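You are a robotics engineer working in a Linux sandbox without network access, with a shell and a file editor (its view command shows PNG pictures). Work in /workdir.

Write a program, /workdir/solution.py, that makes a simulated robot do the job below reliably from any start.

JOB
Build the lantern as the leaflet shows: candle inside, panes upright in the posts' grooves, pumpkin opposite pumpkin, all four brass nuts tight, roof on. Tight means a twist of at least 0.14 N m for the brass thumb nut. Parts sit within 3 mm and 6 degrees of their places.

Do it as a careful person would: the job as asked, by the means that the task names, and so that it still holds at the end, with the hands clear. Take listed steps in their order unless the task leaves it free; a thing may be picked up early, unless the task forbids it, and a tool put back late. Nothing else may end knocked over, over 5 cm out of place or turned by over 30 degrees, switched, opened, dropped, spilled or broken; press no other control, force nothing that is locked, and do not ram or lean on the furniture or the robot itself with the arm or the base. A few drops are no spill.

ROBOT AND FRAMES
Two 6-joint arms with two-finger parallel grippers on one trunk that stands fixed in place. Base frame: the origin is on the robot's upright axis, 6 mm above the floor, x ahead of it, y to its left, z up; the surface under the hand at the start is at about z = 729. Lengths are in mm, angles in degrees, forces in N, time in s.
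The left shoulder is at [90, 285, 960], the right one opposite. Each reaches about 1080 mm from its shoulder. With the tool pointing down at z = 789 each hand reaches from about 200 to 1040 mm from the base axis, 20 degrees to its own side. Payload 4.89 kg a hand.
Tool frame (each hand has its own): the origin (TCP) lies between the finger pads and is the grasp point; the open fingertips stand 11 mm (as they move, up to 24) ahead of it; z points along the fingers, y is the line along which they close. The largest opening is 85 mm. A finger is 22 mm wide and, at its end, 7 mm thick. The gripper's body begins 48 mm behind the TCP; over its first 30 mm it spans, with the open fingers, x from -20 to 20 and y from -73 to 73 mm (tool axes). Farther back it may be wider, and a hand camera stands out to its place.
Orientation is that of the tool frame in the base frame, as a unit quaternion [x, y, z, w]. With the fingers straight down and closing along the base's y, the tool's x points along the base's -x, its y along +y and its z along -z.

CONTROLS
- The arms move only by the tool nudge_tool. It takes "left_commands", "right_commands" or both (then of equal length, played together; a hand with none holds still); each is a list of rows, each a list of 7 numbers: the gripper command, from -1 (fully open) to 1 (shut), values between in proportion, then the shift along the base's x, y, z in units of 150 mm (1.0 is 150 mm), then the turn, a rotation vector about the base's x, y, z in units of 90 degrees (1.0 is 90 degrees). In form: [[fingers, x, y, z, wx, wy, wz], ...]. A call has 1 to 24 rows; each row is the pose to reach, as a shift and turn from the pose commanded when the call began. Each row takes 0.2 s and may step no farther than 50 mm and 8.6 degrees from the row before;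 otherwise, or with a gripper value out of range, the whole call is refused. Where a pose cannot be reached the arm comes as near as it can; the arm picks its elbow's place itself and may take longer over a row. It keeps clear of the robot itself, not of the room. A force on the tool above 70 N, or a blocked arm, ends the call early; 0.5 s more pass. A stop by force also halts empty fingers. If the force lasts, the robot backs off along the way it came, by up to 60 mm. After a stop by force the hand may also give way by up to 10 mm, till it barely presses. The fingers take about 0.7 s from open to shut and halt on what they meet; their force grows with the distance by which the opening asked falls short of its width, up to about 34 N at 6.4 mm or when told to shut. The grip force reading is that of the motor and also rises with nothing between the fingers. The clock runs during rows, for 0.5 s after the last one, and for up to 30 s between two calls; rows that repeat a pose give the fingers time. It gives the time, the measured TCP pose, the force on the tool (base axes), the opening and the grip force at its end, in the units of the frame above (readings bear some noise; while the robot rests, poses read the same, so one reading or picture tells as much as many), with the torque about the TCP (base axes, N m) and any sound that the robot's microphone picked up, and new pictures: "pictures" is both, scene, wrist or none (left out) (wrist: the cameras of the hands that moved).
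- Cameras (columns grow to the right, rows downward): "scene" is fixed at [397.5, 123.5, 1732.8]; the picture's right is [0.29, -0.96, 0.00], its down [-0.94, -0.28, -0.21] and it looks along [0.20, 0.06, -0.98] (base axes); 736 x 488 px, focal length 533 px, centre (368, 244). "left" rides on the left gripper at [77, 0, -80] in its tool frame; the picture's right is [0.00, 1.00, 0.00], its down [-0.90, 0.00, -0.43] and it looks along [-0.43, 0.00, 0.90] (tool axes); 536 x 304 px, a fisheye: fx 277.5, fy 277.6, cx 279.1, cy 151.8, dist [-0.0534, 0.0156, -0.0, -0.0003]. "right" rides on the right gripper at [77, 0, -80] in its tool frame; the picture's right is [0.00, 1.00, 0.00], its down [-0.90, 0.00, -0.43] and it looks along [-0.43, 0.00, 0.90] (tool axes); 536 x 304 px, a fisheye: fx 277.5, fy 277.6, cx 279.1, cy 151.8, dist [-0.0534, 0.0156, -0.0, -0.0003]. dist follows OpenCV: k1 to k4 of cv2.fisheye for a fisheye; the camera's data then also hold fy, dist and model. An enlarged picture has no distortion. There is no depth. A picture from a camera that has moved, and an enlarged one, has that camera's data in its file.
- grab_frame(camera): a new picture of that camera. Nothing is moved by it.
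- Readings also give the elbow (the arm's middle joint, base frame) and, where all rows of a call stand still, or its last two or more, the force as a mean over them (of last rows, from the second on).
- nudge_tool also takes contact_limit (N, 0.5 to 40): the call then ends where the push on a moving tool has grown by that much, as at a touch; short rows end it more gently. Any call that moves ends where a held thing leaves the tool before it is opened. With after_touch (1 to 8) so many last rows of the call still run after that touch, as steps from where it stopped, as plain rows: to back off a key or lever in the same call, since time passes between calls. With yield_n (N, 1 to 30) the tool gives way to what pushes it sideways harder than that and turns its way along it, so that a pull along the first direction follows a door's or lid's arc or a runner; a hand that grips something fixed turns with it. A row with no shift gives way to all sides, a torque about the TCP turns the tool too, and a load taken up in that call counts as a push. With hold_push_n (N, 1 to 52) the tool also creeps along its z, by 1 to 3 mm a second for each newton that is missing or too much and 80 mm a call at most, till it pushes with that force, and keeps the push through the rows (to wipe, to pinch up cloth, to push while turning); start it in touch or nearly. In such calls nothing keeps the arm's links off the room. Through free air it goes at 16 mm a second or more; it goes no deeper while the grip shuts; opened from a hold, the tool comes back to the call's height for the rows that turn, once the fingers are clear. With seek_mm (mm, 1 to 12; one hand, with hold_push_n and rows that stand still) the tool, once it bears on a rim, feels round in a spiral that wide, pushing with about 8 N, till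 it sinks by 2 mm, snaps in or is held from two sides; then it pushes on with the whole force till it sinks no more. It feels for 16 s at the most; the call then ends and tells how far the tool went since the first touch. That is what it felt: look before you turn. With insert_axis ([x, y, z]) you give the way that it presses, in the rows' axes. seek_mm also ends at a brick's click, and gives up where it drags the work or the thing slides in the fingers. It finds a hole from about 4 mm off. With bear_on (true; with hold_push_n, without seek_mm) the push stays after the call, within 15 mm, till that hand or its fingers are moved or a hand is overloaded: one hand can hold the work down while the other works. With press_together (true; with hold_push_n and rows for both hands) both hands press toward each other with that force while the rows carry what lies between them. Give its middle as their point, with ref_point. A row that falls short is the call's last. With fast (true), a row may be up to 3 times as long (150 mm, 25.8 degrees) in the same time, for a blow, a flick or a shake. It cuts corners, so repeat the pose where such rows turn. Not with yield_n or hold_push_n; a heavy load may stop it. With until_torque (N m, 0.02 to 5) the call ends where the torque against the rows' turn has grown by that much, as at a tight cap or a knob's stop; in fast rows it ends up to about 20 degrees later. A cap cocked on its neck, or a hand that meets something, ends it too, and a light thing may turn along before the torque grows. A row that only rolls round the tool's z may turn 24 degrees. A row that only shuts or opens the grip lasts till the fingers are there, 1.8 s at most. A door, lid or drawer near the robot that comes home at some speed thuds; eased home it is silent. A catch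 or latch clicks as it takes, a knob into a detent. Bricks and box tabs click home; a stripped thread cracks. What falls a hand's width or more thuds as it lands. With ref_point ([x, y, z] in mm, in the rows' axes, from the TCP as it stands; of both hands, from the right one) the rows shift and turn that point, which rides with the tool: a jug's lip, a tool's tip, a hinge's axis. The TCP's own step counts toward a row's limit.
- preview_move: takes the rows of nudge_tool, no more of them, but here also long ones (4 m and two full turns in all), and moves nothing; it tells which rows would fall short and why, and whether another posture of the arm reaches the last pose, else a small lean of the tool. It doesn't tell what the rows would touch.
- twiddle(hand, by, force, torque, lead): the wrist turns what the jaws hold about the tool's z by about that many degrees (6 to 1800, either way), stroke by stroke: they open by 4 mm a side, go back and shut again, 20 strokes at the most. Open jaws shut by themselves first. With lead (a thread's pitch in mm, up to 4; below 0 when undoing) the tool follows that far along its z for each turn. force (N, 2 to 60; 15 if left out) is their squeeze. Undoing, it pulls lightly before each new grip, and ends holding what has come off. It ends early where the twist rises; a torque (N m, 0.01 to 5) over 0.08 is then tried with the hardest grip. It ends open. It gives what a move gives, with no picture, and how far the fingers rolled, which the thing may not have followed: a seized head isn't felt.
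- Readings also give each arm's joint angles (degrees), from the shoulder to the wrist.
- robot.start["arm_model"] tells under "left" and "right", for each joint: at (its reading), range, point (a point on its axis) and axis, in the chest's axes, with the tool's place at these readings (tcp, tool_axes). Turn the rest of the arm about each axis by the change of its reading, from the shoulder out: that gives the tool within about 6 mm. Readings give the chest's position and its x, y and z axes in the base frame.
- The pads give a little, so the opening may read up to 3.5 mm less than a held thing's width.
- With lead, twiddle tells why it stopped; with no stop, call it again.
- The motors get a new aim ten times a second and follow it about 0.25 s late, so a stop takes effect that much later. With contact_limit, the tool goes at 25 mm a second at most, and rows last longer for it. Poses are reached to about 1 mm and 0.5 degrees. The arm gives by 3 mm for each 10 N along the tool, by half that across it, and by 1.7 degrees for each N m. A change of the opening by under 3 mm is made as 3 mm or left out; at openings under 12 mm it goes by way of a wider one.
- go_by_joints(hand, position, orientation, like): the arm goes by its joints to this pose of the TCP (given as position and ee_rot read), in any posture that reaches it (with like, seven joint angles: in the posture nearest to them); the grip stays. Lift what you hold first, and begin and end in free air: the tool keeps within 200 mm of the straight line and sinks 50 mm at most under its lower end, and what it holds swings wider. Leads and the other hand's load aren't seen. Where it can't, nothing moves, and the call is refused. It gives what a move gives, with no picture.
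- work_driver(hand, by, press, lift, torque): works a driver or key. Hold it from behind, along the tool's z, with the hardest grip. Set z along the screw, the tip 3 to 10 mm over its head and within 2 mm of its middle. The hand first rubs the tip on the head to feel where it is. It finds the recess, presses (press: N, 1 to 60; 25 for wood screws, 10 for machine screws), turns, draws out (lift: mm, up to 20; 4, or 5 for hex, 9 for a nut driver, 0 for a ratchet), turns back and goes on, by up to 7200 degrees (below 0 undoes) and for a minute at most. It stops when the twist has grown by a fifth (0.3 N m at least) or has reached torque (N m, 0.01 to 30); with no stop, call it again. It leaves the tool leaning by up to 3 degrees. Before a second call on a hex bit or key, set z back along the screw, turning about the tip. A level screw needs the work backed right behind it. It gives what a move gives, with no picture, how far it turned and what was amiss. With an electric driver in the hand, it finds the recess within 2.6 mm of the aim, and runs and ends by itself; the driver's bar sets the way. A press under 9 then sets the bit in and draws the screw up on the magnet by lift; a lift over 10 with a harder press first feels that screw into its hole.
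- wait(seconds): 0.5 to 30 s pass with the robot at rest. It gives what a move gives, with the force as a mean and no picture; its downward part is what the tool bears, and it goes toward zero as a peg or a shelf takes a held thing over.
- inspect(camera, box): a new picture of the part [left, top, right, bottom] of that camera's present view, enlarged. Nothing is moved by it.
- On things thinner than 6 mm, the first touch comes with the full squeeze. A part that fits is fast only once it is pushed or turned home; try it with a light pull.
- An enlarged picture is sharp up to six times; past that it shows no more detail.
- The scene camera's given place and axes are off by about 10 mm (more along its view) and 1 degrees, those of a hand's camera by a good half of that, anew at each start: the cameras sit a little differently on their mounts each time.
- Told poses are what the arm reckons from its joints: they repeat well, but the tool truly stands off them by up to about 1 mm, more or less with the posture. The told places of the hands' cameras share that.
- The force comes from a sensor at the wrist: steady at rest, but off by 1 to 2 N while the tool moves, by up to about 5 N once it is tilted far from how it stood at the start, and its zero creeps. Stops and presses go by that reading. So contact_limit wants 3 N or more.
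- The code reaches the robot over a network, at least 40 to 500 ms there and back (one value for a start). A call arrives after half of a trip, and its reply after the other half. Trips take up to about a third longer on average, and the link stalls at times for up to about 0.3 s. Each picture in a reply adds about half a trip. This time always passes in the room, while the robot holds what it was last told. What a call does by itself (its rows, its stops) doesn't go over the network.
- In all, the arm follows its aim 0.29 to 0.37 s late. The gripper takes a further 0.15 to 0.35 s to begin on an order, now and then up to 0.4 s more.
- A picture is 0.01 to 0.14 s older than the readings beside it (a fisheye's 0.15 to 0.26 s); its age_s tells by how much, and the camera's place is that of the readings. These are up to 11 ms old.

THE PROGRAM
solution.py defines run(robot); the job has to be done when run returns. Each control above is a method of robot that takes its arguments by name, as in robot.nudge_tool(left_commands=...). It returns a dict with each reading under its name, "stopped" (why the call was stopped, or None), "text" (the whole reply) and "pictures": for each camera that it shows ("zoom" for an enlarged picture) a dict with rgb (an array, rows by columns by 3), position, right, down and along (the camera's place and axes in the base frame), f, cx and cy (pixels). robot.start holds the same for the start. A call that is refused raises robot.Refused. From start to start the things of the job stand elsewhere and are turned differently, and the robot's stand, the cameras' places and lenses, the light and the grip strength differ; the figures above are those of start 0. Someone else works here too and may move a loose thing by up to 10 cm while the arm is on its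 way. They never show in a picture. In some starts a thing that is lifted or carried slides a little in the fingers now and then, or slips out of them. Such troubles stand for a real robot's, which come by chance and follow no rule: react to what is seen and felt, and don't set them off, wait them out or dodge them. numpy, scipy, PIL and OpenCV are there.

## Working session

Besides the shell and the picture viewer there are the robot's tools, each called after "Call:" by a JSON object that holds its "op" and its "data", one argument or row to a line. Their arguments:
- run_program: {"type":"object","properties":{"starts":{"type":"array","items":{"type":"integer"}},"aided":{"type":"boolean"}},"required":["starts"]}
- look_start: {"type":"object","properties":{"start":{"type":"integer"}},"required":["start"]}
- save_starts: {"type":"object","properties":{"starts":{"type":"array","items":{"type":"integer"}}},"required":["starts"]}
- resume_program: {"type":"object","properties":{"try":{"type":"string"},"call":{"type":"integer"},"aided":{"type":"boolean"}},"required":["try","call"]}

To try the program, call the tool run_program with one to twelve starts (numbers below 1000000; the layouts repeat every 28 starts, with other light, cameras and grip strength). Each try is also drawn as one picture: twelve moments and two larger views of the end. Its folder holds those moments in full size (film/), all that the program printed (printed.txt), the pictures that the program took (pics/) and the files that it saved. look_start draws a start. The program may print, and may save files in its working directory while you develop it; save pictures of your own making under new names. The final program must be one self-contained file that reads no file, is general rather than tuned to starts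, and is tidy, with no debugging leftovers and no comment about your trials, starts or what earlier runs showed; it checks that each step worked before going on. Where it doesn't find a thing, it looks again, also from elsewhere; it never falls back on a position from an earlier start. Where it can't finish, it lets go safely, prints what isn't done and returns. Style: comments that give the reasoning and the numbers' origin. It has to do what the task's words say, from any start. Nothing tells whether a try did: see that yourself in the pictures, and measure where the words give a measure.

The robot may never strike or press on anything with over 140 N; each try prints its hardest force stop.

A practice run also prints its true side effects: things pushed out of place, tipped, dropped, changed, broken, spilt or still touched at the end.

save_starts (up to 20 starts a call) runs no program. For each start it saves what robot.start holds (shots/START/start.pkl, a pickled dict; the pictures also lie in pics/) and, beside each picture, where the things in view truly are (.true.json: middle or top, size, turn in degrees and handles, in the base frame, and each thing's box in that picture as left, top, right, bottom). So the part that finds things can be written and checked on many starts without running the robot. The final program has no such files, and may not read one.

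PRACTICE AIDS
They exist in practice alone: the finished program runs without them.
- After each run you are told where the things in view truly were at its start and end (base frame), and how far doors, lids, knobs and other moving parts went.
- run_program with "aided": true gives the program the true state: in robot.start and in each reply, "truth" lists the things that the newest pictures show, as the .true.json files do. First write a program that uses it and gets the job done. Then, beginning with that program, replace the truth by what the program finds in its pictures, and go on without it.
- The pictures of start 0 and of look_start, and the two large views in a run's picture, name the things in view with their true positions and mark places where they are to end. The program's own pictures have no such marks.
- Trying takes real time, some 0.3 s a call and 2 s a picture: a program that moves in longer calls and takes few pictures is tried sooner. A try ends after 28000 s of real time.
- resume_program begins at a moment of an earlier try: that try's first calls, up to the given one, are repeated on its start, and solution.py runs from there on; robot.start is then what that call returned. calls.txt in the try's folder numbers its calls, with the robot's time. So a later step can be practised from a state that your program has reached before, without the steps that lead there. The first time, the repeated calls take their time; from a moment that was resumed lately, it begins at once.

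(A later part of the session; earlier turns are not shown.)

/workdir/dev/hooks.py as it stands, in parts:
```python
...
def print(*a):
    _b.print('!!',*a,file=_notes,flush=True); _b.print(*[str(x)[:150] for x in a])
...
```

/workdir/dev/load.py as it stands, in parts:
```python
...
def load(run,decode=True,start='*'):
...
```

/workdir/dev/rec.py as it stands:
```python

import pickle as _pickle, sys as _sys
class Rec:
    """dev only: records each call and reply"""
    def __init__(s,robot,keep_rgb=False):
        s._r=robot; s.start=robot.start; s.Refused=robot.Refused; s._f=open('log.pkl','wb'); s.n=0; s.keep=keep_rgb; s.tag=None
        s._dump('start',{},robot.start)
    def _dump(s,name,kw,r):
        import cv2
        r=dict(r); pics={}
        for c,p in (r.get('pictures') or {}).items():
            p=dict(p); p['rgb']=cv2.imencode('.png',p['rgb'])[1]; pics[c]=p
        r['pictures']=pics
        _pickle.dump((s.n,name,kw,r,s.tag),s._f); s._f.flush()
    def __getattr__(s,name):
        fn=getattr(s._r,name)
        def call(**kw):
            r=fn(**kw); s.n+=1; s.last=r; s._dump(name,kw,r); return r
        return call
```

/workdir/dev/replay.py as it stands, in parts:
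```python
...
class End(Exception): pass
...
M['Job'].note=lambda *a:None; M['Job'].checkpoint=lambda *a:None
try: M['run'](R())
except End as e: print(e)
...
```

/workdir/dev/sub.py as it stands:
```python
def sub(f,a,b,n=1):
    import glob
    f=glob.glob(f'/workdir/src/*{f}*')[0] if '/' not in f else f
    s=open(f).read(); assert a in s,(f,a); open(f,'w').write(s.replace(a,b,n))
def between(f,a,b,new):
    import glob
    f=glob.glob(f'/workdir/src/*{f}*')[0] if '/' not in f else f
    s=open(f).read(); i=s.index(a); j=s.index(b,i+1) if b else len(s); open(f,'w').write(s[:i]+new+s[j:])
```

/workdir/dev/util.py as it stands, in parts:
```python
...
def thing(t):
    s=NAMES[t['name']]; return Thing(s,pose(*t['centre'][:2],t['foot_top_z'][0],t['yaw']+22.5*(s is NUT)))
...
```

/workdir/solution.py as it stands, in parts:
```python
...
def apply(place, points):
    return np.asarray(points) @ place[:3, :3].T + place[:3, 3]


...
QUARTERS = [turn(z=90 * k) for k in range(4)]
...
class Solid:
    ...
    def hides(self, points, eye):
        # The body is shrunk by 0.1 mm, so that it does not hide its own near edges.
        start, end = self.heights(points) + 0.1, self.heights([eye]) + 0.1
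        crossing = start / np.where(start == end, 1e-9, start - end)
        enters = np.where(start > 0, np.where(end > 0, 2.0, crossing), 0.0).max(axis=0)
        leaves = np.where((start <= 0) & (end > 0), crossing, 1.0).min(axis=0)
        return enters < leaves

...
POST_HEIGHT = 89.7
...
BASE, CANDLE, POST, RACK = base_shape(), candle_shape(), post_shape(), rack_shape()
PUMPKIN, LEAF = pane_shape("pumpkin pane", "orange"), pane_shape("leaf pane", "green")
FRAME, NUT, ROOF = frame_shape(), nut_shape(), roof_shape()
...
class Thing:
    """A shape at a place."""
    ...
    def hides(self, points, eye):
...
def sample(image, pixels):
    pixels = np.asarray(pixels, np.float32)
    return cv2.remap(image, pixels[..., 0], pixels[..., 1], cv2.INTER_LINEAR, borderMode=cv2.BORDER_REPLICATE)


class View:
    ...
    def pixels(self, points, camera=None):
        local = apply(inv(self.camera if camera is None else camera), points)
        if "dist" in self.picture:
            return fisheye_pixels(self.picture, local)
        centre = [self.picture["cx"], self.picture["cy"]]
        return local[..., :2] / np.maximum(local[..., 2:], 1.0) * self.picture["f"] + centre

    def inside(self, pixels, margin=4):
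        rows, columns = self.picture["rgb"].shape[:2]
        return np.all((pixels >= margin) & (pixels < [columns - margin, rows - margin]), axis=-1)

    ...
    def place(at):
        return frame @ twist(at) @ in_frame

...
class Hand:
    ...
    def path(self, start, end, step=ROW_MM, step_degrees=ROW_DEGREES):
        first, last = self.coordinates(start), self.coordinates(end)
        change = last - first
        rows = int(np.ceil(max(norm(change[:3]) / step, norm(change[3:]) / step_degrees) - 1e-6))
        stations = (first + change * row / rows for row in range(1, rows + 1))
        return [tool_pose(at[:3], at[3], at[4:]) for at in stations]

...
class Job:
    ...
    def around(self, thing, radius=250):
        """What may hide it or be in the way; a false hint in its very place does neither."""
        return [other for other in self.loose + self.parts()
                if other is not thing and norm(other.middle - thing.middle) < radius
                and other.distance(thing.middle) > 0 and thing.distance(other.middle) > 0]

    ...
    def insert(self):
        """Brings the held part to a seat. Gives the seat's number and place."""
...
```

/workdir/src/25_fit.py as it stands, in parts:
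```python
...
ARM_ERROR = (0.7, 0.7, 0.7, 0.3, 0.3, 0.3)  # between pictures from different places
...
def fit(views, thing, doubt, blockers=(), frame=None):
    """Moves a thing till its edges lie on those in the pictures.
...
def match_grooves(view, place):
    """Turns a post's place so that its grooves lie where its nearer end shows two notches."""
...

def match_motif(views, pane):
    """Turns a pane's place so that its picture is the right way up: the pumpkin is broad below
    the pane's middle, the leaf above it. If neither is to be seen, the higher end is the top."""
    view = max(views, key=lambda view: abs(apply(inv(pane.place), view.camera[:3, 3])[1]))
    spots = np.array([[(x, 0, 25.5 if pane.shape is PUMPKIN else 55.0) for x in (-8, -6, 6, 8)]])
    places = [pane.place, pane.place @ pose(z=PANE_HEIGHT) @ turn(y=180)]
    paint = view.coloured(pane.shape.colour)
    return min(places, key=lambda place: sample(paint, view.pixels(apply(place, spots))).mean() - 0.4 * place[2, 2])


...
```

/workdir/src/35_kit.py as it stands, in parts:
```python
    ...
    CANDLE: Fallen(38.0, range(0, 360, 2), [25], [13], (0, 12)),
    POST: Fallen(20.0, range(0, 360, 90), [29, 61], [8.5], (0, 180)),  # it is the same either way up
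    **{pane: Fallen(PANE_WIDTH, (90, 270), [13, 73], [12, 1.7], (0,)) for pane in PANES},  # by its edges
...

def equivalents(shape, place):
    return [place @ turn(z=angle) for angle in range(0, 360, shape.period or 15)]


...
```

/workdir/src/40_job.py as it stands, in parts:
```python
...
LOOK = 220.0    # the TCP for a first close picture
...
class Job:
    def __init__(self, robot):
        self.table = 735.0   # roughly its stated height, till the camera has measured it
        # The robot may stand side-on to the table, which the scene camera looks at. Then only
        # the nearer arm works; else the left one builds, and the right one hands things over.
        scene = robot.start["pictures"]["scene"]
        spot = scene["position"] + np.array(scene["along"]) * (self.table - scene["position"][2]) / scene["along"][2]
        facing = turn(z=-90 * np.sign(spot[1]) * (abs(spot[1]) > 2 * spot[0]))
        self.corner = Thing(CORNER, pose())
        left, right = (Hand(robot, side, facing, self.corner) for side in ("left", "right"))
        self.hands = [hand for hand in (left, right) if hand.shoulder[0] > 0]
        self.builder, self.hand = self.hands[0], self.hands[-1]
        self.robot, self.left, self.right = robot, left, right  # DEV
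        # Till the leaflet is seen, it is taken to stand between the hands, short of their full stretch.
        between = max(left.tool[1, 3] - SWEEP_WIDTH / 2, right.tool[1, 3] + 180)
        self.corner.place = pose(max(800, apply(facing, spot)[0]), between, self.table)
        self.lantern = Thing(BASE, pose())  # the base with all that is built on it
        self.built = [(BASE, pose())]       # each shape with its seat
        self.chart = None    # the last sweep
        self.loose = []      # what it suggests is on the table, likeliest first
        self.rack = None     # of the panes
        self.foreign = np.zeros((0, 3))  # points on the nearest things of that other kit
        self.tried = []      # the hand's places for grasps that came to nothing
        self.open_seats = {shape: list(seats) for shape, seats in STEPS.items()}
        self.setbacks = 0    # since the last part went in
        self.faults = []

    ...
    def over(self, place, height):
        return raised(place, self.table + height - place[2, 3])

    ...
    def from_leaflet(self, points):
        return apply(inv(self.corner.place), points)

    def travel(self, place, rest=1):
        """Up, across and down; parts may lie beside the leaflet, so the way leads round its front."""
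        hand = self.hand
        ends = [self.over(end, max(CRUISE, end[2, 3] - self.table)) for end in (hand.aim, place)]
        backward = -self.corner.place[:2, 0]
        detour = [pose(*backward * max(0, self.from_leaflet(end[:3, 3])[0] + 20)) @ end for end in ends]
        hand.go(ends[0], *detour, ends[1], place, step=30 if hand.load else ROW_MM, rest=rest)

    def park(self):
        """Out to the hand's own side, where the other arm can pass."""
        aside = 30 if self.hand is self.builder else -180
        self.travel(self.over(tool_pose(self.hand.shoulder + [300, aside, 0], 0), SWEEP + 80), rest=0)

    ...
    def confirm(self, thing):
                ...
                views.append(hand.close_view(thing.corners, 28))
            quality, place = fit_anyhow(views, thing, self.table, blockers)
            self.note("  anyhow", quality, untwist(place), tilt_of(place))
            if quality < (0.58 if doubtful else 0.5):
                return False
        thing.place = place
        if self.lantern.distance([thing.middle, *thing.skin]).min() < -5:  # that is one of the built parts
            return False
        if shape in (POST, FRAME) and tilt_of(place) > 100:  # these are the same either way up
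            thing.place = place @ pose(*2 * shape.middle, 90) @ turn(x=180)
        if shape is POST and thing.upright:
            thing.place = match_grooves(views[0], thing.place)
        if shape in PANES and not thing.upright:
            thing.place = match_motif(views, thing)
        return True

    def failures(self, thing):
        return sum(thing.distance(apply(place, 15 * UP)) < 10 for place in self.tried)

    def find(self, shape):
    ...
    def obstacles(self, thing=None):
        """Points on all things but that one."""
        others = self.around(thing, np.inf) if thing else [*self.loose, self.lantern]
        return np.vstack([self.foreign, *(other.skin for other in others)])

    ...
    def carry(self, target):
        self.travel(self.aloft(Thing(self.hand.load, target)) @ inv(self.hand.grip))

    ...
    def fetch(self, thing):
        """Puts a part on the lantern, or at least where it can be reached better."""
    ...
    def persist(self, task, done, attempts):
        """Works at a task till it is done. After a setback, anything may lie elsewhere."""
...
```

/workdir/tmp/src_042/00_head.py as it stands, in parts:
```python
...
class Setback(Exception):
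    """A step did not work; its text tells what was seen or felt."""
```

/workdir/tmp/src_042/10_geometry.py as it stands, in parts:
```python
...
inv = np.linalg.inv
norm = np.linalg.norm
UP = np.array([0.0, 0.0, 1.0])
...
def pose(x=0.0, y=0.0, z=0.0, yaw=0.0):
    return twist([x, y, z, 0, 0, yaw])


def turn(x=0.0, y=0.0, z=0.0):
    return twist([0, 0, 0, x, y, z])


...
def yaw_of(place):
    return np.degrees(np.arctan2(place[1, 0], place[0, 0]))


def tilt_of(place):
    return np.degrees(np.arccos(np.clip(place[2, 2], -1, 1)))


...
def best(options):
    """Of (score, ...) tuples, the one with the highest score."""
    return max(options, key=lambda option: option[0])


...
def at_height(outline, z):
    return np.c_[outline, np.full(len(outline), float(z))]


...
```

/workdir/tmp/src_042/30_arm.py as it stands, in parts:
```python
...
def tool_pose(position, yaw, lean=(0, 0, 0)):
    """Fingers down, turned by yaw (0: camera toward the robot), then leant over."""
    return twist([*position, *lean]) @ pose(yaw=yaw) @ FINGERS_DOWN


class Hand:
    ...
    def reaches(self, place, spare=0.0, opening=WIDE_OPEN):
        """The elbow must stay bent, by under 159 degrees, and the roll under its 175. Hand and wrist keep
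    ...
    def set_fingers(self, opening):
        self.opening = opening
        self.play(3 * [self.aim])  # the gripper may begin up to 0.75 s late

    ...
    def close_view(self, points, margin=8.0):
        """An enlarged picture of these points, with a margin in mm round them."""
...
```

```bash
cd /workdir && cat dev/case.py | head -50; grep -n "self.note" src/40_job.py | cut -c1-170 | head -12
```

```text
"""offline access to a job's state at a checkpoint"""
import sys; sys.path.insert(0,'/workdir/dev'); sys.path.insert(0,'/workdir/tmp')
from util import *
from lq import states
from show import SH
def job_at(run,start,call):
    S=states(run,start); st=S[max(k for k in S if k<=call)]
    s0=pickle.load(open(f'/workdir/runs/{run:03d}_start{start}/log.pkl','rb'))[3]
    for p in s0['pictures'].values(): p['rgb']=cv2.imdecode(p['rgb'],1)
    job=Job(Fake(s0)); job.note=lambda *a:None
    job.table=st['table']; job.corner.place=st['corner']; job.loose=[Thing(SH[n],p) for n,p in st['loose']]; job.built=[(SH[n],p) for n,p in st['built']]
    job.lantern=Thing(Shape('lantern',period=90),st['lantern'])
    job.built=[(BASE,pose())]+[b for b in job.built if b[0] is not BASE]
    for part in job.built: job.lantern.shape.include(*part)
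    job.open_seats={SH[n]:v for n,v in st['seats'].items()}; job.hand=getattr(job,st['hand'])
    for side,d in st['hands'].items(): getattr(job,side).__dict__.update(d)
    V=st['views'] if isinstance(st['views'],list) else S[st['views']]['views']
    V=[View(dict(p,rgb=cv2.imdecode(p['rgb'],1)),getattr(job,side)) for p,side in V]
    for v in V: v.opening=85; v.load=None
    job.chart=TableMap(V,job.table); job.rack=next((t for t in job.loose if t.shape is RACK),None)
    return job
def views_of(job,run,start,calls):
    out={}; calls=set(calls); w={'left':85,'right':85}
    with open(f'/workdir/runs/{run:03d}_start{start}/log.pkl','rb') as f:
        while f.peek(1) and len(out)<len(calls):
            n,name,kw,r,_=pickle.load(f)
            if 'left_width' in r: w={s:r[s+'_width'] for s in w}
            if n in calls:
                p=list(r['pictures'].values())[0]; v=View(dict(p,rgb=cv2.imdecode(p['rgb'],1)),getattr(job,kw['camera'])); v.opening=round(w[kw['camera']]); v.load=None; v.n=n
                t=r.get('truth') or []; v.truth=t['things'] if isinstance(t,dict) else t; out[n]=v
    return [out[n] for n in sorted(out)]
135:        self.note("leaflet", score, untwist(place))
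164:        self.note("  strays", *[x for share, point in found for x in (share, point)])
200:                self.note("lantern?", quality, untwist(place))
232:        self.note("calibrated", len(views), untwist(hand.mount_error), untwist(thing.place))
261:        self.note(shape.name + "?", quality, share, untwist(place), tilt_of(place))
277:            self.note("  anyhow", quality, untwist(place), tilt_of(place))
316:            self.note("  lantern", quality, untwist(inv(self.lantern.place) @ place)[[0, 1, 5]])
404:        self.note("  cost", least, *([self.hand.coordinates(place @ choice[0].place) for place in (thing.place, choice[1])] if choice[1] is not None else []))
425:        self.note("  drag", merit, hand.coordinates(place), pull[:2, 3])
431:        self.note("  dragged", hand.coordinates(hand.aim), hand.force)
454:        self.note("  again", quality, change)
462:        self.note("  gripped", hand.width, untwist(grip @ grasp.place), hand.force)
```

```bash
cd /workdir && mkdir -p tmp/posts && sed -e "s#^try: M\['run'\]#exec(open('/workdir/tmp/posthook.py').read())\ntry: M['run']#" dev/replay.py > tmp/replay_posts.py && echo "pickle.dump(OUT,open(f'/workdir/tmp/posts/{run}_{start}.pkl','wb'))" >> tmp/replay_posts.py && cat > tmp/posthook.py <<'E'
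OUT=[]; VS=[]
J,H=M['Job'],M['Hand']; _cv=H.close_view
def cv_(s,*a,**k):
    v=_cv(s,*a,**k); VS.append(v); del VS[:-4]; return v
H.close_view=cv_
def wrapm(name):
    old=getattr(J,name)
    def new(s,thing,*a):
        if thing.shape.name.endswith('pane'): raise End('posts done')
        VS.clear(); r=old(s,thing,*a)
        if thing.shape.name=='post' and r is not False:
            OUT.append(dict(kind=name,place=thing.place.copy(),blockers=[(o.shape.name,o.place) for o in s.around(thing)],
                views=[dict(picture=dict(v.picture,rgb=cv2.imencode('.png',v.picture['rgb'])[1]),camera=v.camera,tool=v.tool,opening=v.opening) for v in VS]))
        return r
    setattr(J,name,new)
wrapm('confirm'); wrapm('pick')
E
for s in 110 111 112 113 114 115 116 117 118 119 121; do echo $s; done | xargs -P2 -I{} sh -c 'python3 tmp/replay_posts.py 41 {} solution.py | tail -1'; grep -l -E "^.*post\?.* (8[0-9]|9[0-9])\.[0-9]+$" runs/0{3,4}*/notes.txt
```

```text
calls 206 worst 0 MB 244 cpu 22
calls 219 worst 0 MB 244 cpu 22
calls 231 worst 0 MB 243 cpu 23
calls 264 worst 0 MB 244 cpu 23
calls 266 worst 0 MB 244 cpu 22
calls 287 worst 0 MB 245 cpu 27
calls 205 worst 0 MB 252 cpu 21
calls 220 worst 0 MB 246 cpu 22
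calls 230 worst 0 MB 246 cpu 23
calls 358 worst 0 MB 334 cpu 39
calls 355 worst 0 MB 284 cpu 59
runs/033_start108/notes.txt
runs/033_start80/notes.txt
runs/034_start90/notes.txt
runs/034_start91/notes.txt
runs/034_start92/notes.txt
runs/034_start93/notes.txt
runs/036_start91/notes.txt
runs/038_start94/notes.txt
runs/038_start95/notes.txt
runs/038_start96/notes.txt
runs/038_start97/notes.txt
runs/040_start106/notes.txt
runs/041_start119/notes.txt
```

```bash
cd /workdir && cat > tmp/grain.py <<'E'
import sys,pickle,glob; sys.path.insert(0,'/workdir')
from solution import *
SH={s.name:s for s in (BASE,CANDLE,POST,RACK,PUMPKIN,LEAF,FRAME,NUT,ROOF)}
class V(View):
    camera=None; tool=None
    def __init__(s,d): s.picture=dict(d['picture'],rgb=cv2.imdecode(d['picture']['rgb'],1)); s.camera=d['camera']; s.tool=d['tool']; s.opening=d['opening']; s.load=None
def faces(v,place,res=4):
    u=(np.arange(20*res)+.5)/res-10; z=POST_HEIGHT-(np.arange(int(POST_HEIGHT*res))+.5)/res; out=[]
    def grab(p):
        w=apply(place,p); im=sample(v.picture['rgb'],v.pixels(w)).astype(np.float32)
        hid=Thing(POST,place).hides(w.reshape(-1,3),v.camera[:3,3]).reshape(im.shape[:2])|~v.inside(v.pixels(w))
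        if hid.mean()>.7: return im*0
        im=128+(im/np.median(im[~hid],axis=0)-1)*1100; im[hid]=0; return im.clip(0,255)
    U,Z=np.meshgrid(u,z); sides=[grab(apply(q,np.dstack([0*U+10,U,Z]))) for q in QUARTERS]
    X,Y=np.meshgrid(u,-u); ends=np.vstack([grab(np.dstack([X,Y,0*X+h])) for h in (POST_HEIGHT,0)])
    ends=np.vstack([ends,np.zeros((len(z)-len(ends),20*res,3))])
    return np.hstack([ends]+sides+[np.full((len(z),6,3),255)]).astype(np.uint8)
if __name__=='__main__':
    rows=[]
    for s in sys.argv[1:]:
        D=[d for d in pickle.load(open(f'tmp/posts/41_{s}.pkl','rb')) if d['kind']=='confirm'][:4]
        rows.append(np.hstack([faces(V(d['views'][-1]),d['place']) for d in D]))
    cv2.imwrite('tmp/m1.png',np.vstack(rows)[...,::-1])
E
python3 tmp/grain.py 110 111 112
```

```text
(no output)
```

View /workdir/tmp/m1.png

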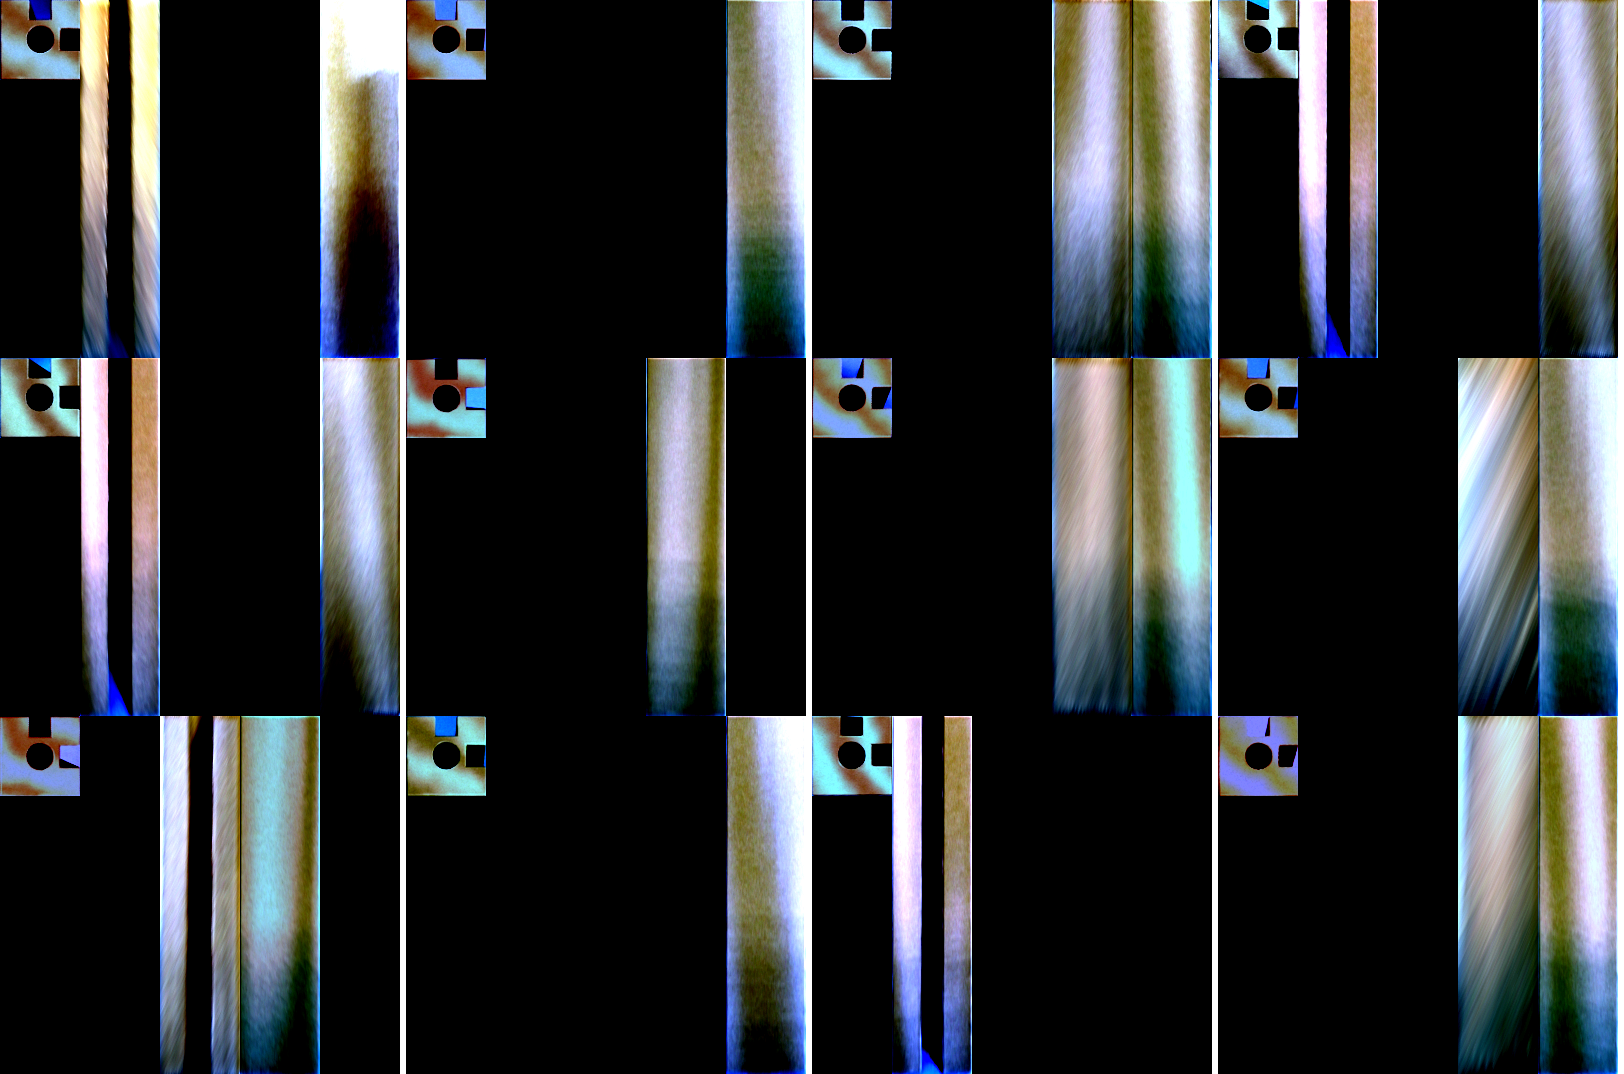

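```bash
cd /workdir && cp solution.py tmp/solution_043_verified.py && cp -r src tmp/src_043
cat dev/build.sh; cat dev/hooks.py | cut -c1-200; n=$(grep -n "^def run" runs/038_start94/solution.py | head -1 | cut -d: -f1); awk '/Job.checkpoint *=/{f=1;next} f' runs/038_start94/solution.py | tail -32 | cut -c1-220; cat tmp/full.py; ls tmp/*stress* tmp/*drop*
```

```text
#!/bin/bash
# usage: build.sh [extra files]  -> solution.py ; lib.py is the plain library
cd /workdir; cat src/*.py > dev/lib.py; cat src/*.py "$@" > solution.py; python3 -m py_compile solution.py

np.set_printoptions(precision=2,suppress=True,linewidth=200,formatter={'float':lambda x:f'{x:.2f}'})
SHAPES={s.name:s for s in (BASE,POST,PUMPKIN,LEAF,CANDLE,FRAME,ROOF,NUT,RACK)}
import builtins as _b
_notes=open('notes.txt','w'); _short=[]
def _note(self,*a):
    _b.print(self.robot.n,*[f'{x:.2f}' if isinstance(x,(float,np.floating)) else x for x in a],file=_notes,flush=True)
Job.note=_note
Hand.force=property(lambda self:np.array(self.reading.get(self.side + "_mean force", self.reading[self.side + "_ft_force"])))
def print(*a):
    _b.print('!!',*a,file=_notes,flush=True); _b.print(*[str(x)[:150] for x in a])
def _checkpoint(job):
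    if not job.loose: return
    st=dict(table=job.table,corner=job.corner.place,loose=[(t.shape.name,t.place) for t in job.loose],lantern=job.lantern.place,built=[(s.name,p) for s,p in job.built],
        seats={s.name:v for s,v in job.open_seats.items()},hand=job.hand.side,
        hands={h.side:{k:v for k,v in h.__dict__.items() if k not in('robot','load','corner','grasp')} for h in(job.left,job.right)},
        views=[(dict(v.picture,rgb=cv2.imencode('.png',v.picture['rgb'])[1]),v.hand.side) for v in job.chart.views] if getattr(job,'_saved',None) is not job.chart else job._savedn)
    if isinstance(st['views'],list): job._saved,job._savedn=job.chart,job.robot.n
    for h in st['hands'].values(): h.pop('lens'); h['reading']={k:v for k,v in h['reading'].items() if k!='pictures'}
    with open('states.pkl','ab') as f: _pickle.dump((job.robot.n,st),f)
    job.note('checkpoint')
Job.checkpoint=_checkpoint
def resumed_job(robot,run,call):
    """a Job as it was at that checkpoint of an earlier try"""
    robot.start=_pickle.load(open(f'/workdir/runs/{run}/log.pkl','rb'))[3]
    for p in robot.start['pictures'].values(): p['rgb']=cv2.imdecode(p['rgb'],1)
    job=Job(Rec(robot)); S={}
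    with open(f'/workdir/runs/{run}/states.pkl','rb') as f:
        while f.peek(1): n,s=_pickle.load(f); S[n]=s
    st=S[call]; job.table=st['table']; job.loose=[Thing(SHAPES[n],p) for n,p in st['loose']]; job.built=[(SHAPES[n],p) for n,p in st['built']]
    job.lantern=Thing(Shape('lantern',period=90),st['lantern'])
    job.built=[(BASE,pose())]+[b for b in job.built if b[0] is not BASE]
    for part in job.built: job.lantern.shape.include(*part)
    job.open_seats={SHAPES[n]:v for n,v in st['seats'].items()}; job.hand=getattr(job,st['hand'])
    for side,d in st['hands'].items(): getattr(job,side).__dict__.update(d)
    V=st['views'] if isinstance(st['views'],list) else S[st['views']]['views']
    V=[View(dict(p,rgb=cv2.imdecode(p['rgb'],1)),getattr(job,side)) for p,side in V]
    for v in V: v.opening=85
    job.chart=TableMap(V,job.table); job.find_leaflet(); job.rack=[t for t in job.loose if t.shape is RACK][0]
    return job
_recognise=recognise
def recognise(view,thing,*a,**k):
    q,p=_recognise(view,thing,*a,**k)
    with open('fits.pkl','ab') as f: _pickle.dump((view.hand.robot.n,thing.shape.name,thing.place,p,q,view.hand.mount_error),f)
    return q,p
    _b.print('!!',*a,file=_notes,flush=True)
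    if not str(a[0]).startswith('Setback'): _b.print(*a)
_mount,_persist,_find=Job.mount,Job.persist,Job.find
DROPS={(POST,4),(POST,3),(POST,2),(POST,1),(NUT,4),(NUT,3),(NUT,2),(NUT,1)}
def mount(job):
    hand=job.hand; shape=hand.load; seen=job.__dict__.setdefault('_dropped',set()); key=(shape,len(job.open_seats[shape]))
    if key not in DROPS-seen: return _mount(job)
    seen.add(key); rng=np.random.default_rng(int(abs(hand.source[1,3])*100))
    for _ in range(50):
        p=apply(job.lantern.place@turn(z=90*rng.integers(4)),[rng.uniform(66,90),rng.uniform(-50,50),0])
        if job.rack.distance([*p[:2],job.table+10])>(12 if shape is POST else -15): break
    job.carry(pose(*p,yaw_of(hand.aim@hand.grip))@turn(*rng.normal(0,4,2)))
    hand.set_fingers(40); hand.set_fingers(0); job.note('DROP',0.,155.); raise Setback('dropped')
class GiveUp(Exception): pass
def find(job,shape):
    if job.setbacks>7: raise GiveUp
    fallen=[t for t in job.loose if t.shape is shape and norm((t.middle-job.lantern.middle)[:2])<160]
    return _find(job,shape)
def persist(job,task,done,n):
    try: _persist(job,task,done,n+12)
    except GiveUp: job.setbacks=0; job.note('GAVE UP')
    return True
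Job.mount,Job.persist,Job.find=mount,persist,find
_screw,_check=Job.screw_down,Job.check
def screw_down(job):
    hand=job.hand; nut=(hand.tool@hand.grip)[:3,3]
    hand.go(*[pose(*nut,-angle)@pose(*-nut)@hand.aim for angle in (20,40,60)]); return 1
def check(job,shape,seat):
    return _check(job,shape,raised(seat,4.6) if shape is NUT else seat)
Job.screw_down,Job.check=screw_down,check
def run(robot):
    Job(Rec(robot)).build()
def run(robot):
    Job(Rec(robot)).build()
tmp/drops.pyls: cannot access 'tmp/*stress*': No such file or directory
```

```bash
cd /workdir && cat > tmp/grain2.py <<'E'
import sys; sys.path.insert(0,'/workdir/tmp')
from grain import *
np.set_printoptions(precision=2,suppress=True,linewidth=180)
g=np.array(list(itertools.product(np.arange(-8.5,8.6,.5),repeat=2)))
S=g[(norm(g,axis=1)>4.5)&~((g.max(axis=1)>0)&(abs(g.min(axis=1))<4.1))&~((g.min(axis=1)>0))]
def feat(v,place,kind,order=1):
    rgb=np.log(1+sample(cv2.GaussianBlur(v.picture['rgb'].astype(np.float32),(0,0),1),v.pixels(apply(place,at_height(S,POST_HEIGHT)))[None])[0])
    f={'b':rgb[:,2],'rb':rgb[:,2]-rgb[:,0],'l':rgb.sum(1),'gb':rgb[:,1:].sum(1)}[kind]
    A=np.c_[S,np.ones(len(S))]
    if order>1: A=np.c_[A,S**2,S.prod(1)]
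    f=f-A@np.linalg.lstsq(A,f,rcond=None)[0]; return f/norm(f)
FL=pose(0,0,POST_HEIGHT,90)@turn(x=180)
if __name__=='__main__':
  D={s:pickle.load(open(s,'rb')) for s in sorted(glob.glob('tmp/posts/41_*.pkl'))}
  for kind in ('b','rb','gb'):
    same=[];other=[]
    for s,ds in D.items():
        pairs=[(a,b) for a,b in zip(ds,ds[1:]) if a['kind']=='confirm' and b['kind']=='pick' and tilt_of(a['place'])<3]
        F=[[feat(V(d['views'][-1]),d['place'],kind) for d in p] for p in pairs]
        same+=[a@b for a,b in F]; other+=[F[i][0]@F[j][0] for i in range(len(F)) for j in range(i)]
    print(kind,len(S),'same',np.percentile(same,[0,5,50]),'other',np.percentile(other,[5,25,50,75,90]))
  for s in ('119','121'):
    ds=D[f'tmp/posts/41_{s}.pkl']; tops=[]
    for d in ds:
        if d['kind']!='confirm': continue
        if tilt_of(d['place'])<3:
            f=feat(V(d['views'][-1]),d['place'],'gb'); print(s,'up',np.array([t@f for t in tops])); tops.append(f)
        else:
            for v in map(V,d['views']):
                for p in (d['place'],d['place']@FL):
                    e=apply(inv(p),v.camera[:3,3])-POST_HEIGHT*UP; c=e[2]/norm(e)
                    if c>0: print(s,'lying',round(c,2),np.array([t@feat(v,p,'gb') for t in tops]))
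E
python3 tmp/grain2.py
```

```text
b 557 same [-0.14  0.1   0.73] other [-0.19 -0.01  0.06  0.17  0.86]
rb 557 same [0.07 0.58 0.88] other [-0.19 -0.01  0.05  0.17  0.86]
gb 557 same [-0.17  0.    0.69] other [-0.21  0.    0.08  0.16  0.86]
119 up []
119 up [0.12]
119 up [ 0.15 -0.2 ]
119 up [ 0.81 -0.18  0.11]
119 lying 0.22 [ 0.3  -0.1  -0.18  0.51]
119 up [ 0.21 -0.25 -0.24  0.48]
121 up []
121 up [0.07]
121 up [0.87 0.03]
121 up [ 0.16 -0.2   0.03]
```

```bash
cd /workdir && PYTHONPATH=dev python3 - <<'E'
from sub import sub
sub('25_','''def match_motif(views, pane):''','''def end_grain(view, place):
    """The annual rings on a post's top, as a unit vector. They are taken by hue, which shade leaves alone."""
    spots = np.mgrid[-8.5:8.6:0.5, -8.5:8.6:0.5].reshape(2, -1).T
    spots = spots[spots.min(axis=1) < -4.1]  # clear of the bore and the grooves
    red, _, blue = sample(view.picture["rgb"], view.pixels(apply(place, [at_height(spots, POST_HEIGHT)])))[0].T + 1.0
    hue, ramps = np.log(blue / red), at_height(spots, 1)
    rings = hue - ramps @ np.linalg.lstsq(ramps, hue, rcond=None)[0]
    return rings / max(norm(rings), 1e-9)


def match_motif(views, pane):''')
sub('35_','''def equivalents(shape, place):''','''def turned_over(thing):
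    """The place at which a post or the frame fills the same space with its other end up."""
    return thing.place @ pose(*2 * thing.shape.middle, 90) @ turn(x=180)


def equivalents(shape, place):''')
sub('35_','''[29, 61], [8.5], (0, 180)),  # it is the same either way up''','''[29, 61], [8.5], (0,)),''')
sub('40_','''        if shape in (POST, FRAME) and tilt_of(place) > 100:  # these are the same either way up
            thing.place = place @ pose(*2 * shape.middle, 90) @ turn(x=180)
        if shape is POST and thing.upright:
            thing.place = match_grooves(views[0], thing.place)
''','''        if shape in (POST, FRAME) and tilt_of(place) > 100:  # their edges are the same either way up
            thing.place = turned_over(thing)
        if shape is POST and thing.upright:
            thing.place = match_grooves(views[0], thing.place)
            self.grains.append(end_grain(views[0], thing.place))
        elif shape is POST and self.grains:  # it is to stand the way up that it did
            thing.place = max(thing.place, turned_over(thing), key=lambda way: self.top_likeness(way, blockers))
''')
sub('40_','''    def failures(self, thing):''','''    def top_likeness(self, place, blockers):
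        """Looks how like a standing post's top the end is that a fallen one has as its top at that place."""
        hand, end, sights = self.hand, apply(place, POST_HEIGHT * UP), [(0.25, None)]
        for yaw in range(0, 360, 20):
            station = self.over(tool_pose(end, yaw) @ pose(x=150), LOOK)
            eye = (station @ hand.mount)[:3, 3]
            if hand.reaches(station, spare=20) and not any(other.hides([end - 5 * UP], eye)[0] for other in blockers):
                sights.append((place[:3, 2] @ (eye - end) / norm(eye - end), station))
        _, station = best(sights)
        if station is None:
            self.note("  end unseen")
            return 0.6  # between what a top and a foot give, so the other end decides
        self.travel(station)
        view = hand.close_view([end])
        _, place = fit([view], Thing(POST, place), ARM_ERROR, blockers)
        self.note("  end", best(sights)[0], np.inner(self.grains, end_grain(view, match_grooves(view, place))))
        return np.inner(self.grains, end_grain(view, match_grooves(view, place))).max()

    def failures(self, thing):''')
sub('40_','''        self.open_seats = {''','''        self.grains = []     # on the tops of the posts that were seen standing
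        self.open_seats = {''')
E
cat > tmp/postdrops.py <<'E'
_mount=Job.mount; _eg=end_grain
def end_grain(view,place):
    with open('grains.pkl','ab') as f: _pickle.dump((view.hand.robot.n,place,dict(picture=dict(view.picture,rgb=cv2.imencode('.png',view.picture['rgb'])[1]),camera=view.camera,tool=view.tool,opening=view.opening)),f)
    return _eg(view,place)
def print(*a):
    _b.print('!!',*a,file=_notes,flush=True)
    if 'dropped' not in str(a[0]): _b.print(str(a[0])[:100])
def mount(job):
    hand=job.hand; seen=job.__dict__.setdefault('_dropped',set()); key=len(job.open_seats[POST])
    n=job.__dict__.get('_n',0)
    if n>=4: return _mount(job)
    job._n=n+1; rng=np.random.default_rng(int(abs(hand.source[1,3])*100)); obst=job.obstacles()[:,:2]
    for _ in range(200):
        p=hand.source[:3,3]+rng.uniform(0,1.2)*(job.lantern.middle-hand.source[:3,3])+rng.normal(0,50,3)
        if norm(obst-p[:2],axis=1).min()>35 and job.from_leaflet(p)[0]<-70: break
    job.carry(pose(*p,yaw_of(hand.aim@hand.grip))@turn(*rng.normal(0,7,2)))
    hand.set_fingers(40); hand.set_fingers(0); job.note('DROP',0.,155.); job.setbacks=0; raise Setback('dropped')
Job.mount=mount
def run(robot):
    job=Job(Rec(robot)); seats=job.open_seats[POST]
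    job.persist(job.prepare,job.prepared,3)
    print('posts in:'+str(job.persist(lambda:job.fetch(job.find(POST)),lambda:not seats,32))); job.park()
E
dev/build.sh dev/rec.py dev/hooks.py tmp/postdrops.py
```

```text
(no output)
```

Call:
{"op": "run_program", "data": {
  "starts": [513,519,506,517],
  "aided": true
}}

```text
start 513: the program ran to its end; ended at 1302 s after 656 calls; force stops 0; side effects: none; picture: runs/044_start513/film.png
truly, at the start (base frame, mm): lantern base middle [602.0, 155.0, 794.0], turned 94.0 degrees; grooved post middle [515.0, 404.0, 777.0], turned -105.0 degrees; grooved post middle [519.0, 467.0, 777.0], turned -12.0 degrees; grooved post middle [741.0, 408.0, 777.0], turned -103.0 degrees; grooved post middle [640.0, 415.0, 777.0], turned 138.0 degrees; pumpkin pane middle [599.0, 297.0, 781.0], turned -71.0 degrees; leaf pane middle [557.0, 283.0, 781.0], turned -71.0 degrees; pumpkin pane middle [640.0, 312.0, 781.0], turned -71.0 degrees; leaf pane middle [682.0, 326.0, 781.0], turned -71.0 degrees; battery candle middle [631.0, -164.0, 762.0], turned 154.0 degrees; lantern frame middle [512.0, -78.0, 737.0], turned -81.0 degrees; lantern roof middle [718.0, 58.0, 752.0], turned -2.0 degrees; brass thumb nut middle [461.0, 177.0, 741.0], turned 141.0 degrees; brass thumb nut middle [519.0, 67.0, 741.0], turned -108.0 degrees; brass thumb nut middle [672.0, -23.0, 741.0], turned 32.0 degrees; brass thumb nut middle [614.0, 53.0, 741.0], turned -82.0 degrees
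truly, at the end (base frame, mm): lantern base middle [599.0, 155.0, 794.0], turned 95.0 degrees; grooved post middle [563.0, 112.0, 791.0], turned 5.0 degrees; grooved post middle [643.0, 119.0, 791.0], turned 95.0 degrees; grooved post middle [635.0, 198.0, 791.0], turned -175.0 degrees; grooved post middle [556.0, 191.0, 791.0], turned -86.0 degrees; pumpkin pane middle [598.0, 297.0, 781.0], turned -70.0 degrees; leaf pane middle [557.0, 283.0, 781.0], turned -70.0 degrees; pumpkin pane middle [640.0, 312.0, 781.0], turned -70.0 degrees; leaf pane middle [681.0, 327.0, 781.0], turned -70.0 degrees; battery candle middle [631.0, -164.0, 762.0], turned 154.0 degrees; lantern frame middle [512.0, -78.0, 737.0], turned -81.0 degrees; lantern roof middle [718.0, 58.0, 752.0], turned -2.0 degrees; brass thumb nut middle [461.0, 177.0, 741.0], turned 141.0 degrees; brass thumb nut middle [519.0, 67.0, 741.0], turned -108.0 degrees; brass thumb nut middle [672.0, -23.0, 741.0], turned 32.0 degrees; brass thumb nut middle [614.0, 53.0, 741.0], turned -82.0 degrees
Setback: the hand touched something on its way to the post.
posts in:True

start 519: the program ran to its end; ended at 1396 s after 774 calls; force stops 0; side effects: none; picture: runs/044_start519/film.png
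truly, at the start (base frame, mm): lantern base middle [537.0, 141.0, 798.0], turned -117.0 degrees; grooved post middle [548.0, 441.0, 781.0], turned -89.0 degrees; grooved post middle [582.0, 520.0, 781.0], turned -6.0 degrees; grooved post middle [668.0, 460.0, 781.0], turned -101.0 degrees; grooved post middle [825.0, 491.0, 781.0], turned 172.0 degrees; pumpkin pane middle [649.0, 322.0, 785.0], turned -102.0 degrees; leaf pane middle [606.0, 332.0, 785.0], turned -102.0 degrees; pumpkin pane middle [692.0, 313.0, 785.0], turned -102.0 degrees; leaf pane middle [735.0, 303.0, 785.0], turned -102.0 degrees; battery candle middle [542.0, -173.0, 766.0], turned 11.0 degrees; lantern frame middle [460.0, -18.0, 741.0], turned -106.0 degrees; lantern roof middle [690.0, -34.0, 756.0], turned 111.0 degrees; brass thumb nut middle [692.0, 108.0, 745.0], turned 31.0 degrees; brass thumb nut middle [660.0, -106.0, 745.0], turned 46.0 degrees; brass thumb nut middle [603.0, -15.0, 745.0], turned -34.0 degrees; brass thumb nut middle [645.0, 136.0, 745.0], turned 113.0 degrees
truly, at the end (base frame, mm): lantern base middle [537.0, 139.0, 798.0], turned -118.0 degrees; grooved post middle [483.0, 122.0, 795.0], turned -28.0 degrees; grooved post middle [520.0, 193.0, 795.0], turned -117.0 degrees; grooved post middle [554.0, 85.0, 795.0], turned 63.0 degrees; grooved post middle [591.0, 156.0, 795.0], turned 153.0 degrees; pumpkin pane middle [649.0, 322.0, 785.0], turned -102.0 degrees; leaf pane middle [606.0, 332.0, 785.0], turned -102.0 degrees; pumpkin pane middle [692.0, 313.0, 785.0], turned -102.0 degrees; leaf pane middle [735.0, 303.0, 785.0], turned -102.0 degrees; battery candle middle [542.0, -173.0, 766.0], turned 11.0 degrees; lantern frame middle [460.0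, -18.0, 741.0], turned -106.0 degrees; lantern roof middle [690.0, -34.0, 756.0], turned 111.0 degrees; brass thumb nut middle [692.0, 108.0, 745.0], turned 31.0 degrees; brass thumb nut middle [660.0, -106.0, 745.0], turned 46.0 degrees; brass thumb nut middle [603.0, -15.0, 745.0], turned -34.0 degrees; brass thumb nut middle [645.0, 136.0, 745.0], turned 113.0 degrees
Setback: the post is not as it was seen.
Setback: the left hand did not arrive: stopped in row 9 (left hand): the held thing left the tool; t
posts in:True

start 506: the program ran to its end; ended at 1229 s after 711 calls; force stops 0; side effects: none; picture: runs/044_start506/film.png
truly, at the start (base frame, mm): lantern base middle [564.0, 176.0, 795.0], turned 41.0 degrees; grooved post middle [504.0, 438.0, 778.0], turned -85.0 degrees; grooved post middle [486.0, 522.0, 778.0], turned -22.0 degrees; grooved post middle [600.0, 483.0, 778.0], turned -94.0 degrees; grooved post middle [658.0, 554.0, 778.0], turned -152.0 degrees; pumpkin pane middle [525.0, 330.0, 782.0], turned -82.0 degrees; leaf pane middle [481.0, 324.0, 782.0], turned -82.0 degrees; pumpkin pane middle [568.0, 337.0, 782.0], turned -82.0 degrees; leaf pane middle [612.0, 343.0, 782.0], turned -82.0 degrees; battery candle middle [478.0, -54.0, 764.0], turned 45.0 degrees; lantern frame middle [612.0, -51.0, 738.0], turned -75.0 degrees; lantern roof middle [702.0, 160.0, 754.0], turned 30.0 degrees; brass thumb nut middle [656.0, 63.0, 743.0], turned 38.0 degrees; brass thumb nut middle [403.0, 90.0, 743.0], turned -16.0 degrees; brass thumb nut middle [741.0, 52.0, 743.0], turned 45.0 degrees; brass thumb nut middle [399.0, -112.0, 743.0], turned -103.0 degrees
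truly, at the end (base frame, mm): lantern base middle [561.0, 175.0, 795.0], turned 42.0 degrees; grooved post middle [563.0, 231.0, 793.0], turned -138.0 degrees; grooved post middle [504.0, 178.0, 793.0], turned -48.0 degrees; grooved post middle [558.0, 119.0, 793.0], turned 41.0 degrees; grooved post middle [617.0, 173.0, 793.0], turned 132.0 degrees; pumpkin pane middle [524.0, 330.0, 782.0], turned -82.0 degrees; leaf pane middle [481.0, 324.0, 782.0], turned -82.0 degrees; pumpkin pane middle [568.0, 337.0, 782.0], turned -82.0 degrees; leaf pane middle [612.0, 343.0, 782.0], turned -82.0 degrees; battery candle middle [478.0, -54.0, 764.0], turned 45.0 degrees; lantern frame middle [612.0, -51.0, 738.0], turned -75.0 degrees; lantern roof middle [702.0, 160.0, 754.0], turned 30.0 degrees; brass thumb nut middle [656.0, 63.0, 743.0], turned 38.0 degrees; brass thumb nut middle [403.0, 90.0, 743.0], turned -16.0 degrees; brass thumb nut middle [741.0, 52.0, 743.0], turned 45.0 degrees; brass thumb nut middle [399.0, -112.0, 743.0], turned -103.0 degrees
Setback: the left hand did not arrive: stopped in row 6 (left hand): the held thing left the tool; t
posts in:True

start 517: the program ran to its end; ended at 1160 s after 727 calls; force stops 0; side effects: none; picture: runs/044_start517/film.png
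truly, at the start (base frame, mm): lantern base middle [693.0, 157.0, 804.0], turned 54.0 degrees; grooved post middle [565.0, 463.0, 787.0], turned -83.0 degrees; grooved post middle [717.0, 376.0, 787.0], turned 17.0 degrees; grooved post middle [648.0, 427.0, 787.0], turned -66.0 degrees; grooved post middle [729.0, 433.0, 787.0], turned -166.0 degrees; pumpkin pane middle [549.0, 323.0, 791.0], turned -76.0 degrees; leaf pane middle [506.0, 312.0, 791.0], turned -76.0 degrees; pumpkin pane middle [592.0, 333.0, 791.0], turned -76.0 degrees; leaf pane middle [635.0, 344.0, 791.0], turned -76.0 degrees; battery candle middle [841.0, -112.0, 773.0], turned -164.0 degrees; lantern frame middle [470.0, 30.0, 747.0], turned 107.0 degrees; lantern roof middle [749.0, 21.0, 763.0], turned 178.0 degrees; brass thumb nut middle [580.0, -140.0, 752.0], turned -9.0 degrees; brass thumb nut middle [522.0, 197.0, 752.0], turned 133.0 degrees; brass thumb nut middle [636.0, -73.0, 752.0], turned 126.0 degrees; brass thumb nut middle [732.0, -119.0, 752.0], turned -85.0 degrees
truly, at the end (base frame, mm): lantern base middle [693.0, 157.0, 804.0], turned 54.0 degrees; grooved post middle [684.0, 213.0, 802.0], turned -127.0 degrees; grooved post middle [637.0, 149.0, 802.0], turned -36.0 degrees; grooved post middle [748.0, 166.0, 802.0], turned 144.0 degrees; grooved post middle [702.0, 102.0, 802.0], turned 53.0 degrees; pumpkin pane middle [549.0, 323.0, 791.0], turned -76.0 degrees; leaf pane middle [506.0, 312.0, 791.0], turned -76.0 degrees; pumpkin pane middle [592.0, 333.0, 791.0], turned -76.0 degrees; leaf pane middle [635.0, 344.0, 791.0], turned -76.0 degrees; battery candle middle [841.0, -112.0, 773.0], turned -164.0 degrees; lantern frame middle [470.0, 30.0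, 747.0], turned 107.0 degrees; lantern roof middle [749.0, 21.0, 763.0], turned 178.0 degrees; brass thumb nut middle [580.0, -140.0, 752.0], turned -9.0 degrees; brass thumb nut middle [522.0, 197.0, 752.0], turned 133.0 degrees; brass thumb nut middle [636.0, -73.0, 752.0], turned 126.0 degrees; brass thumb nut middle [732.0, -119.0, 752.0], turned -85.0 degrees
Setback: the post is not as it was seen.
Setback: the left hand did not arrive: stopped in row 5 (left hand): the held thing left the tool; t
posts in:True
```

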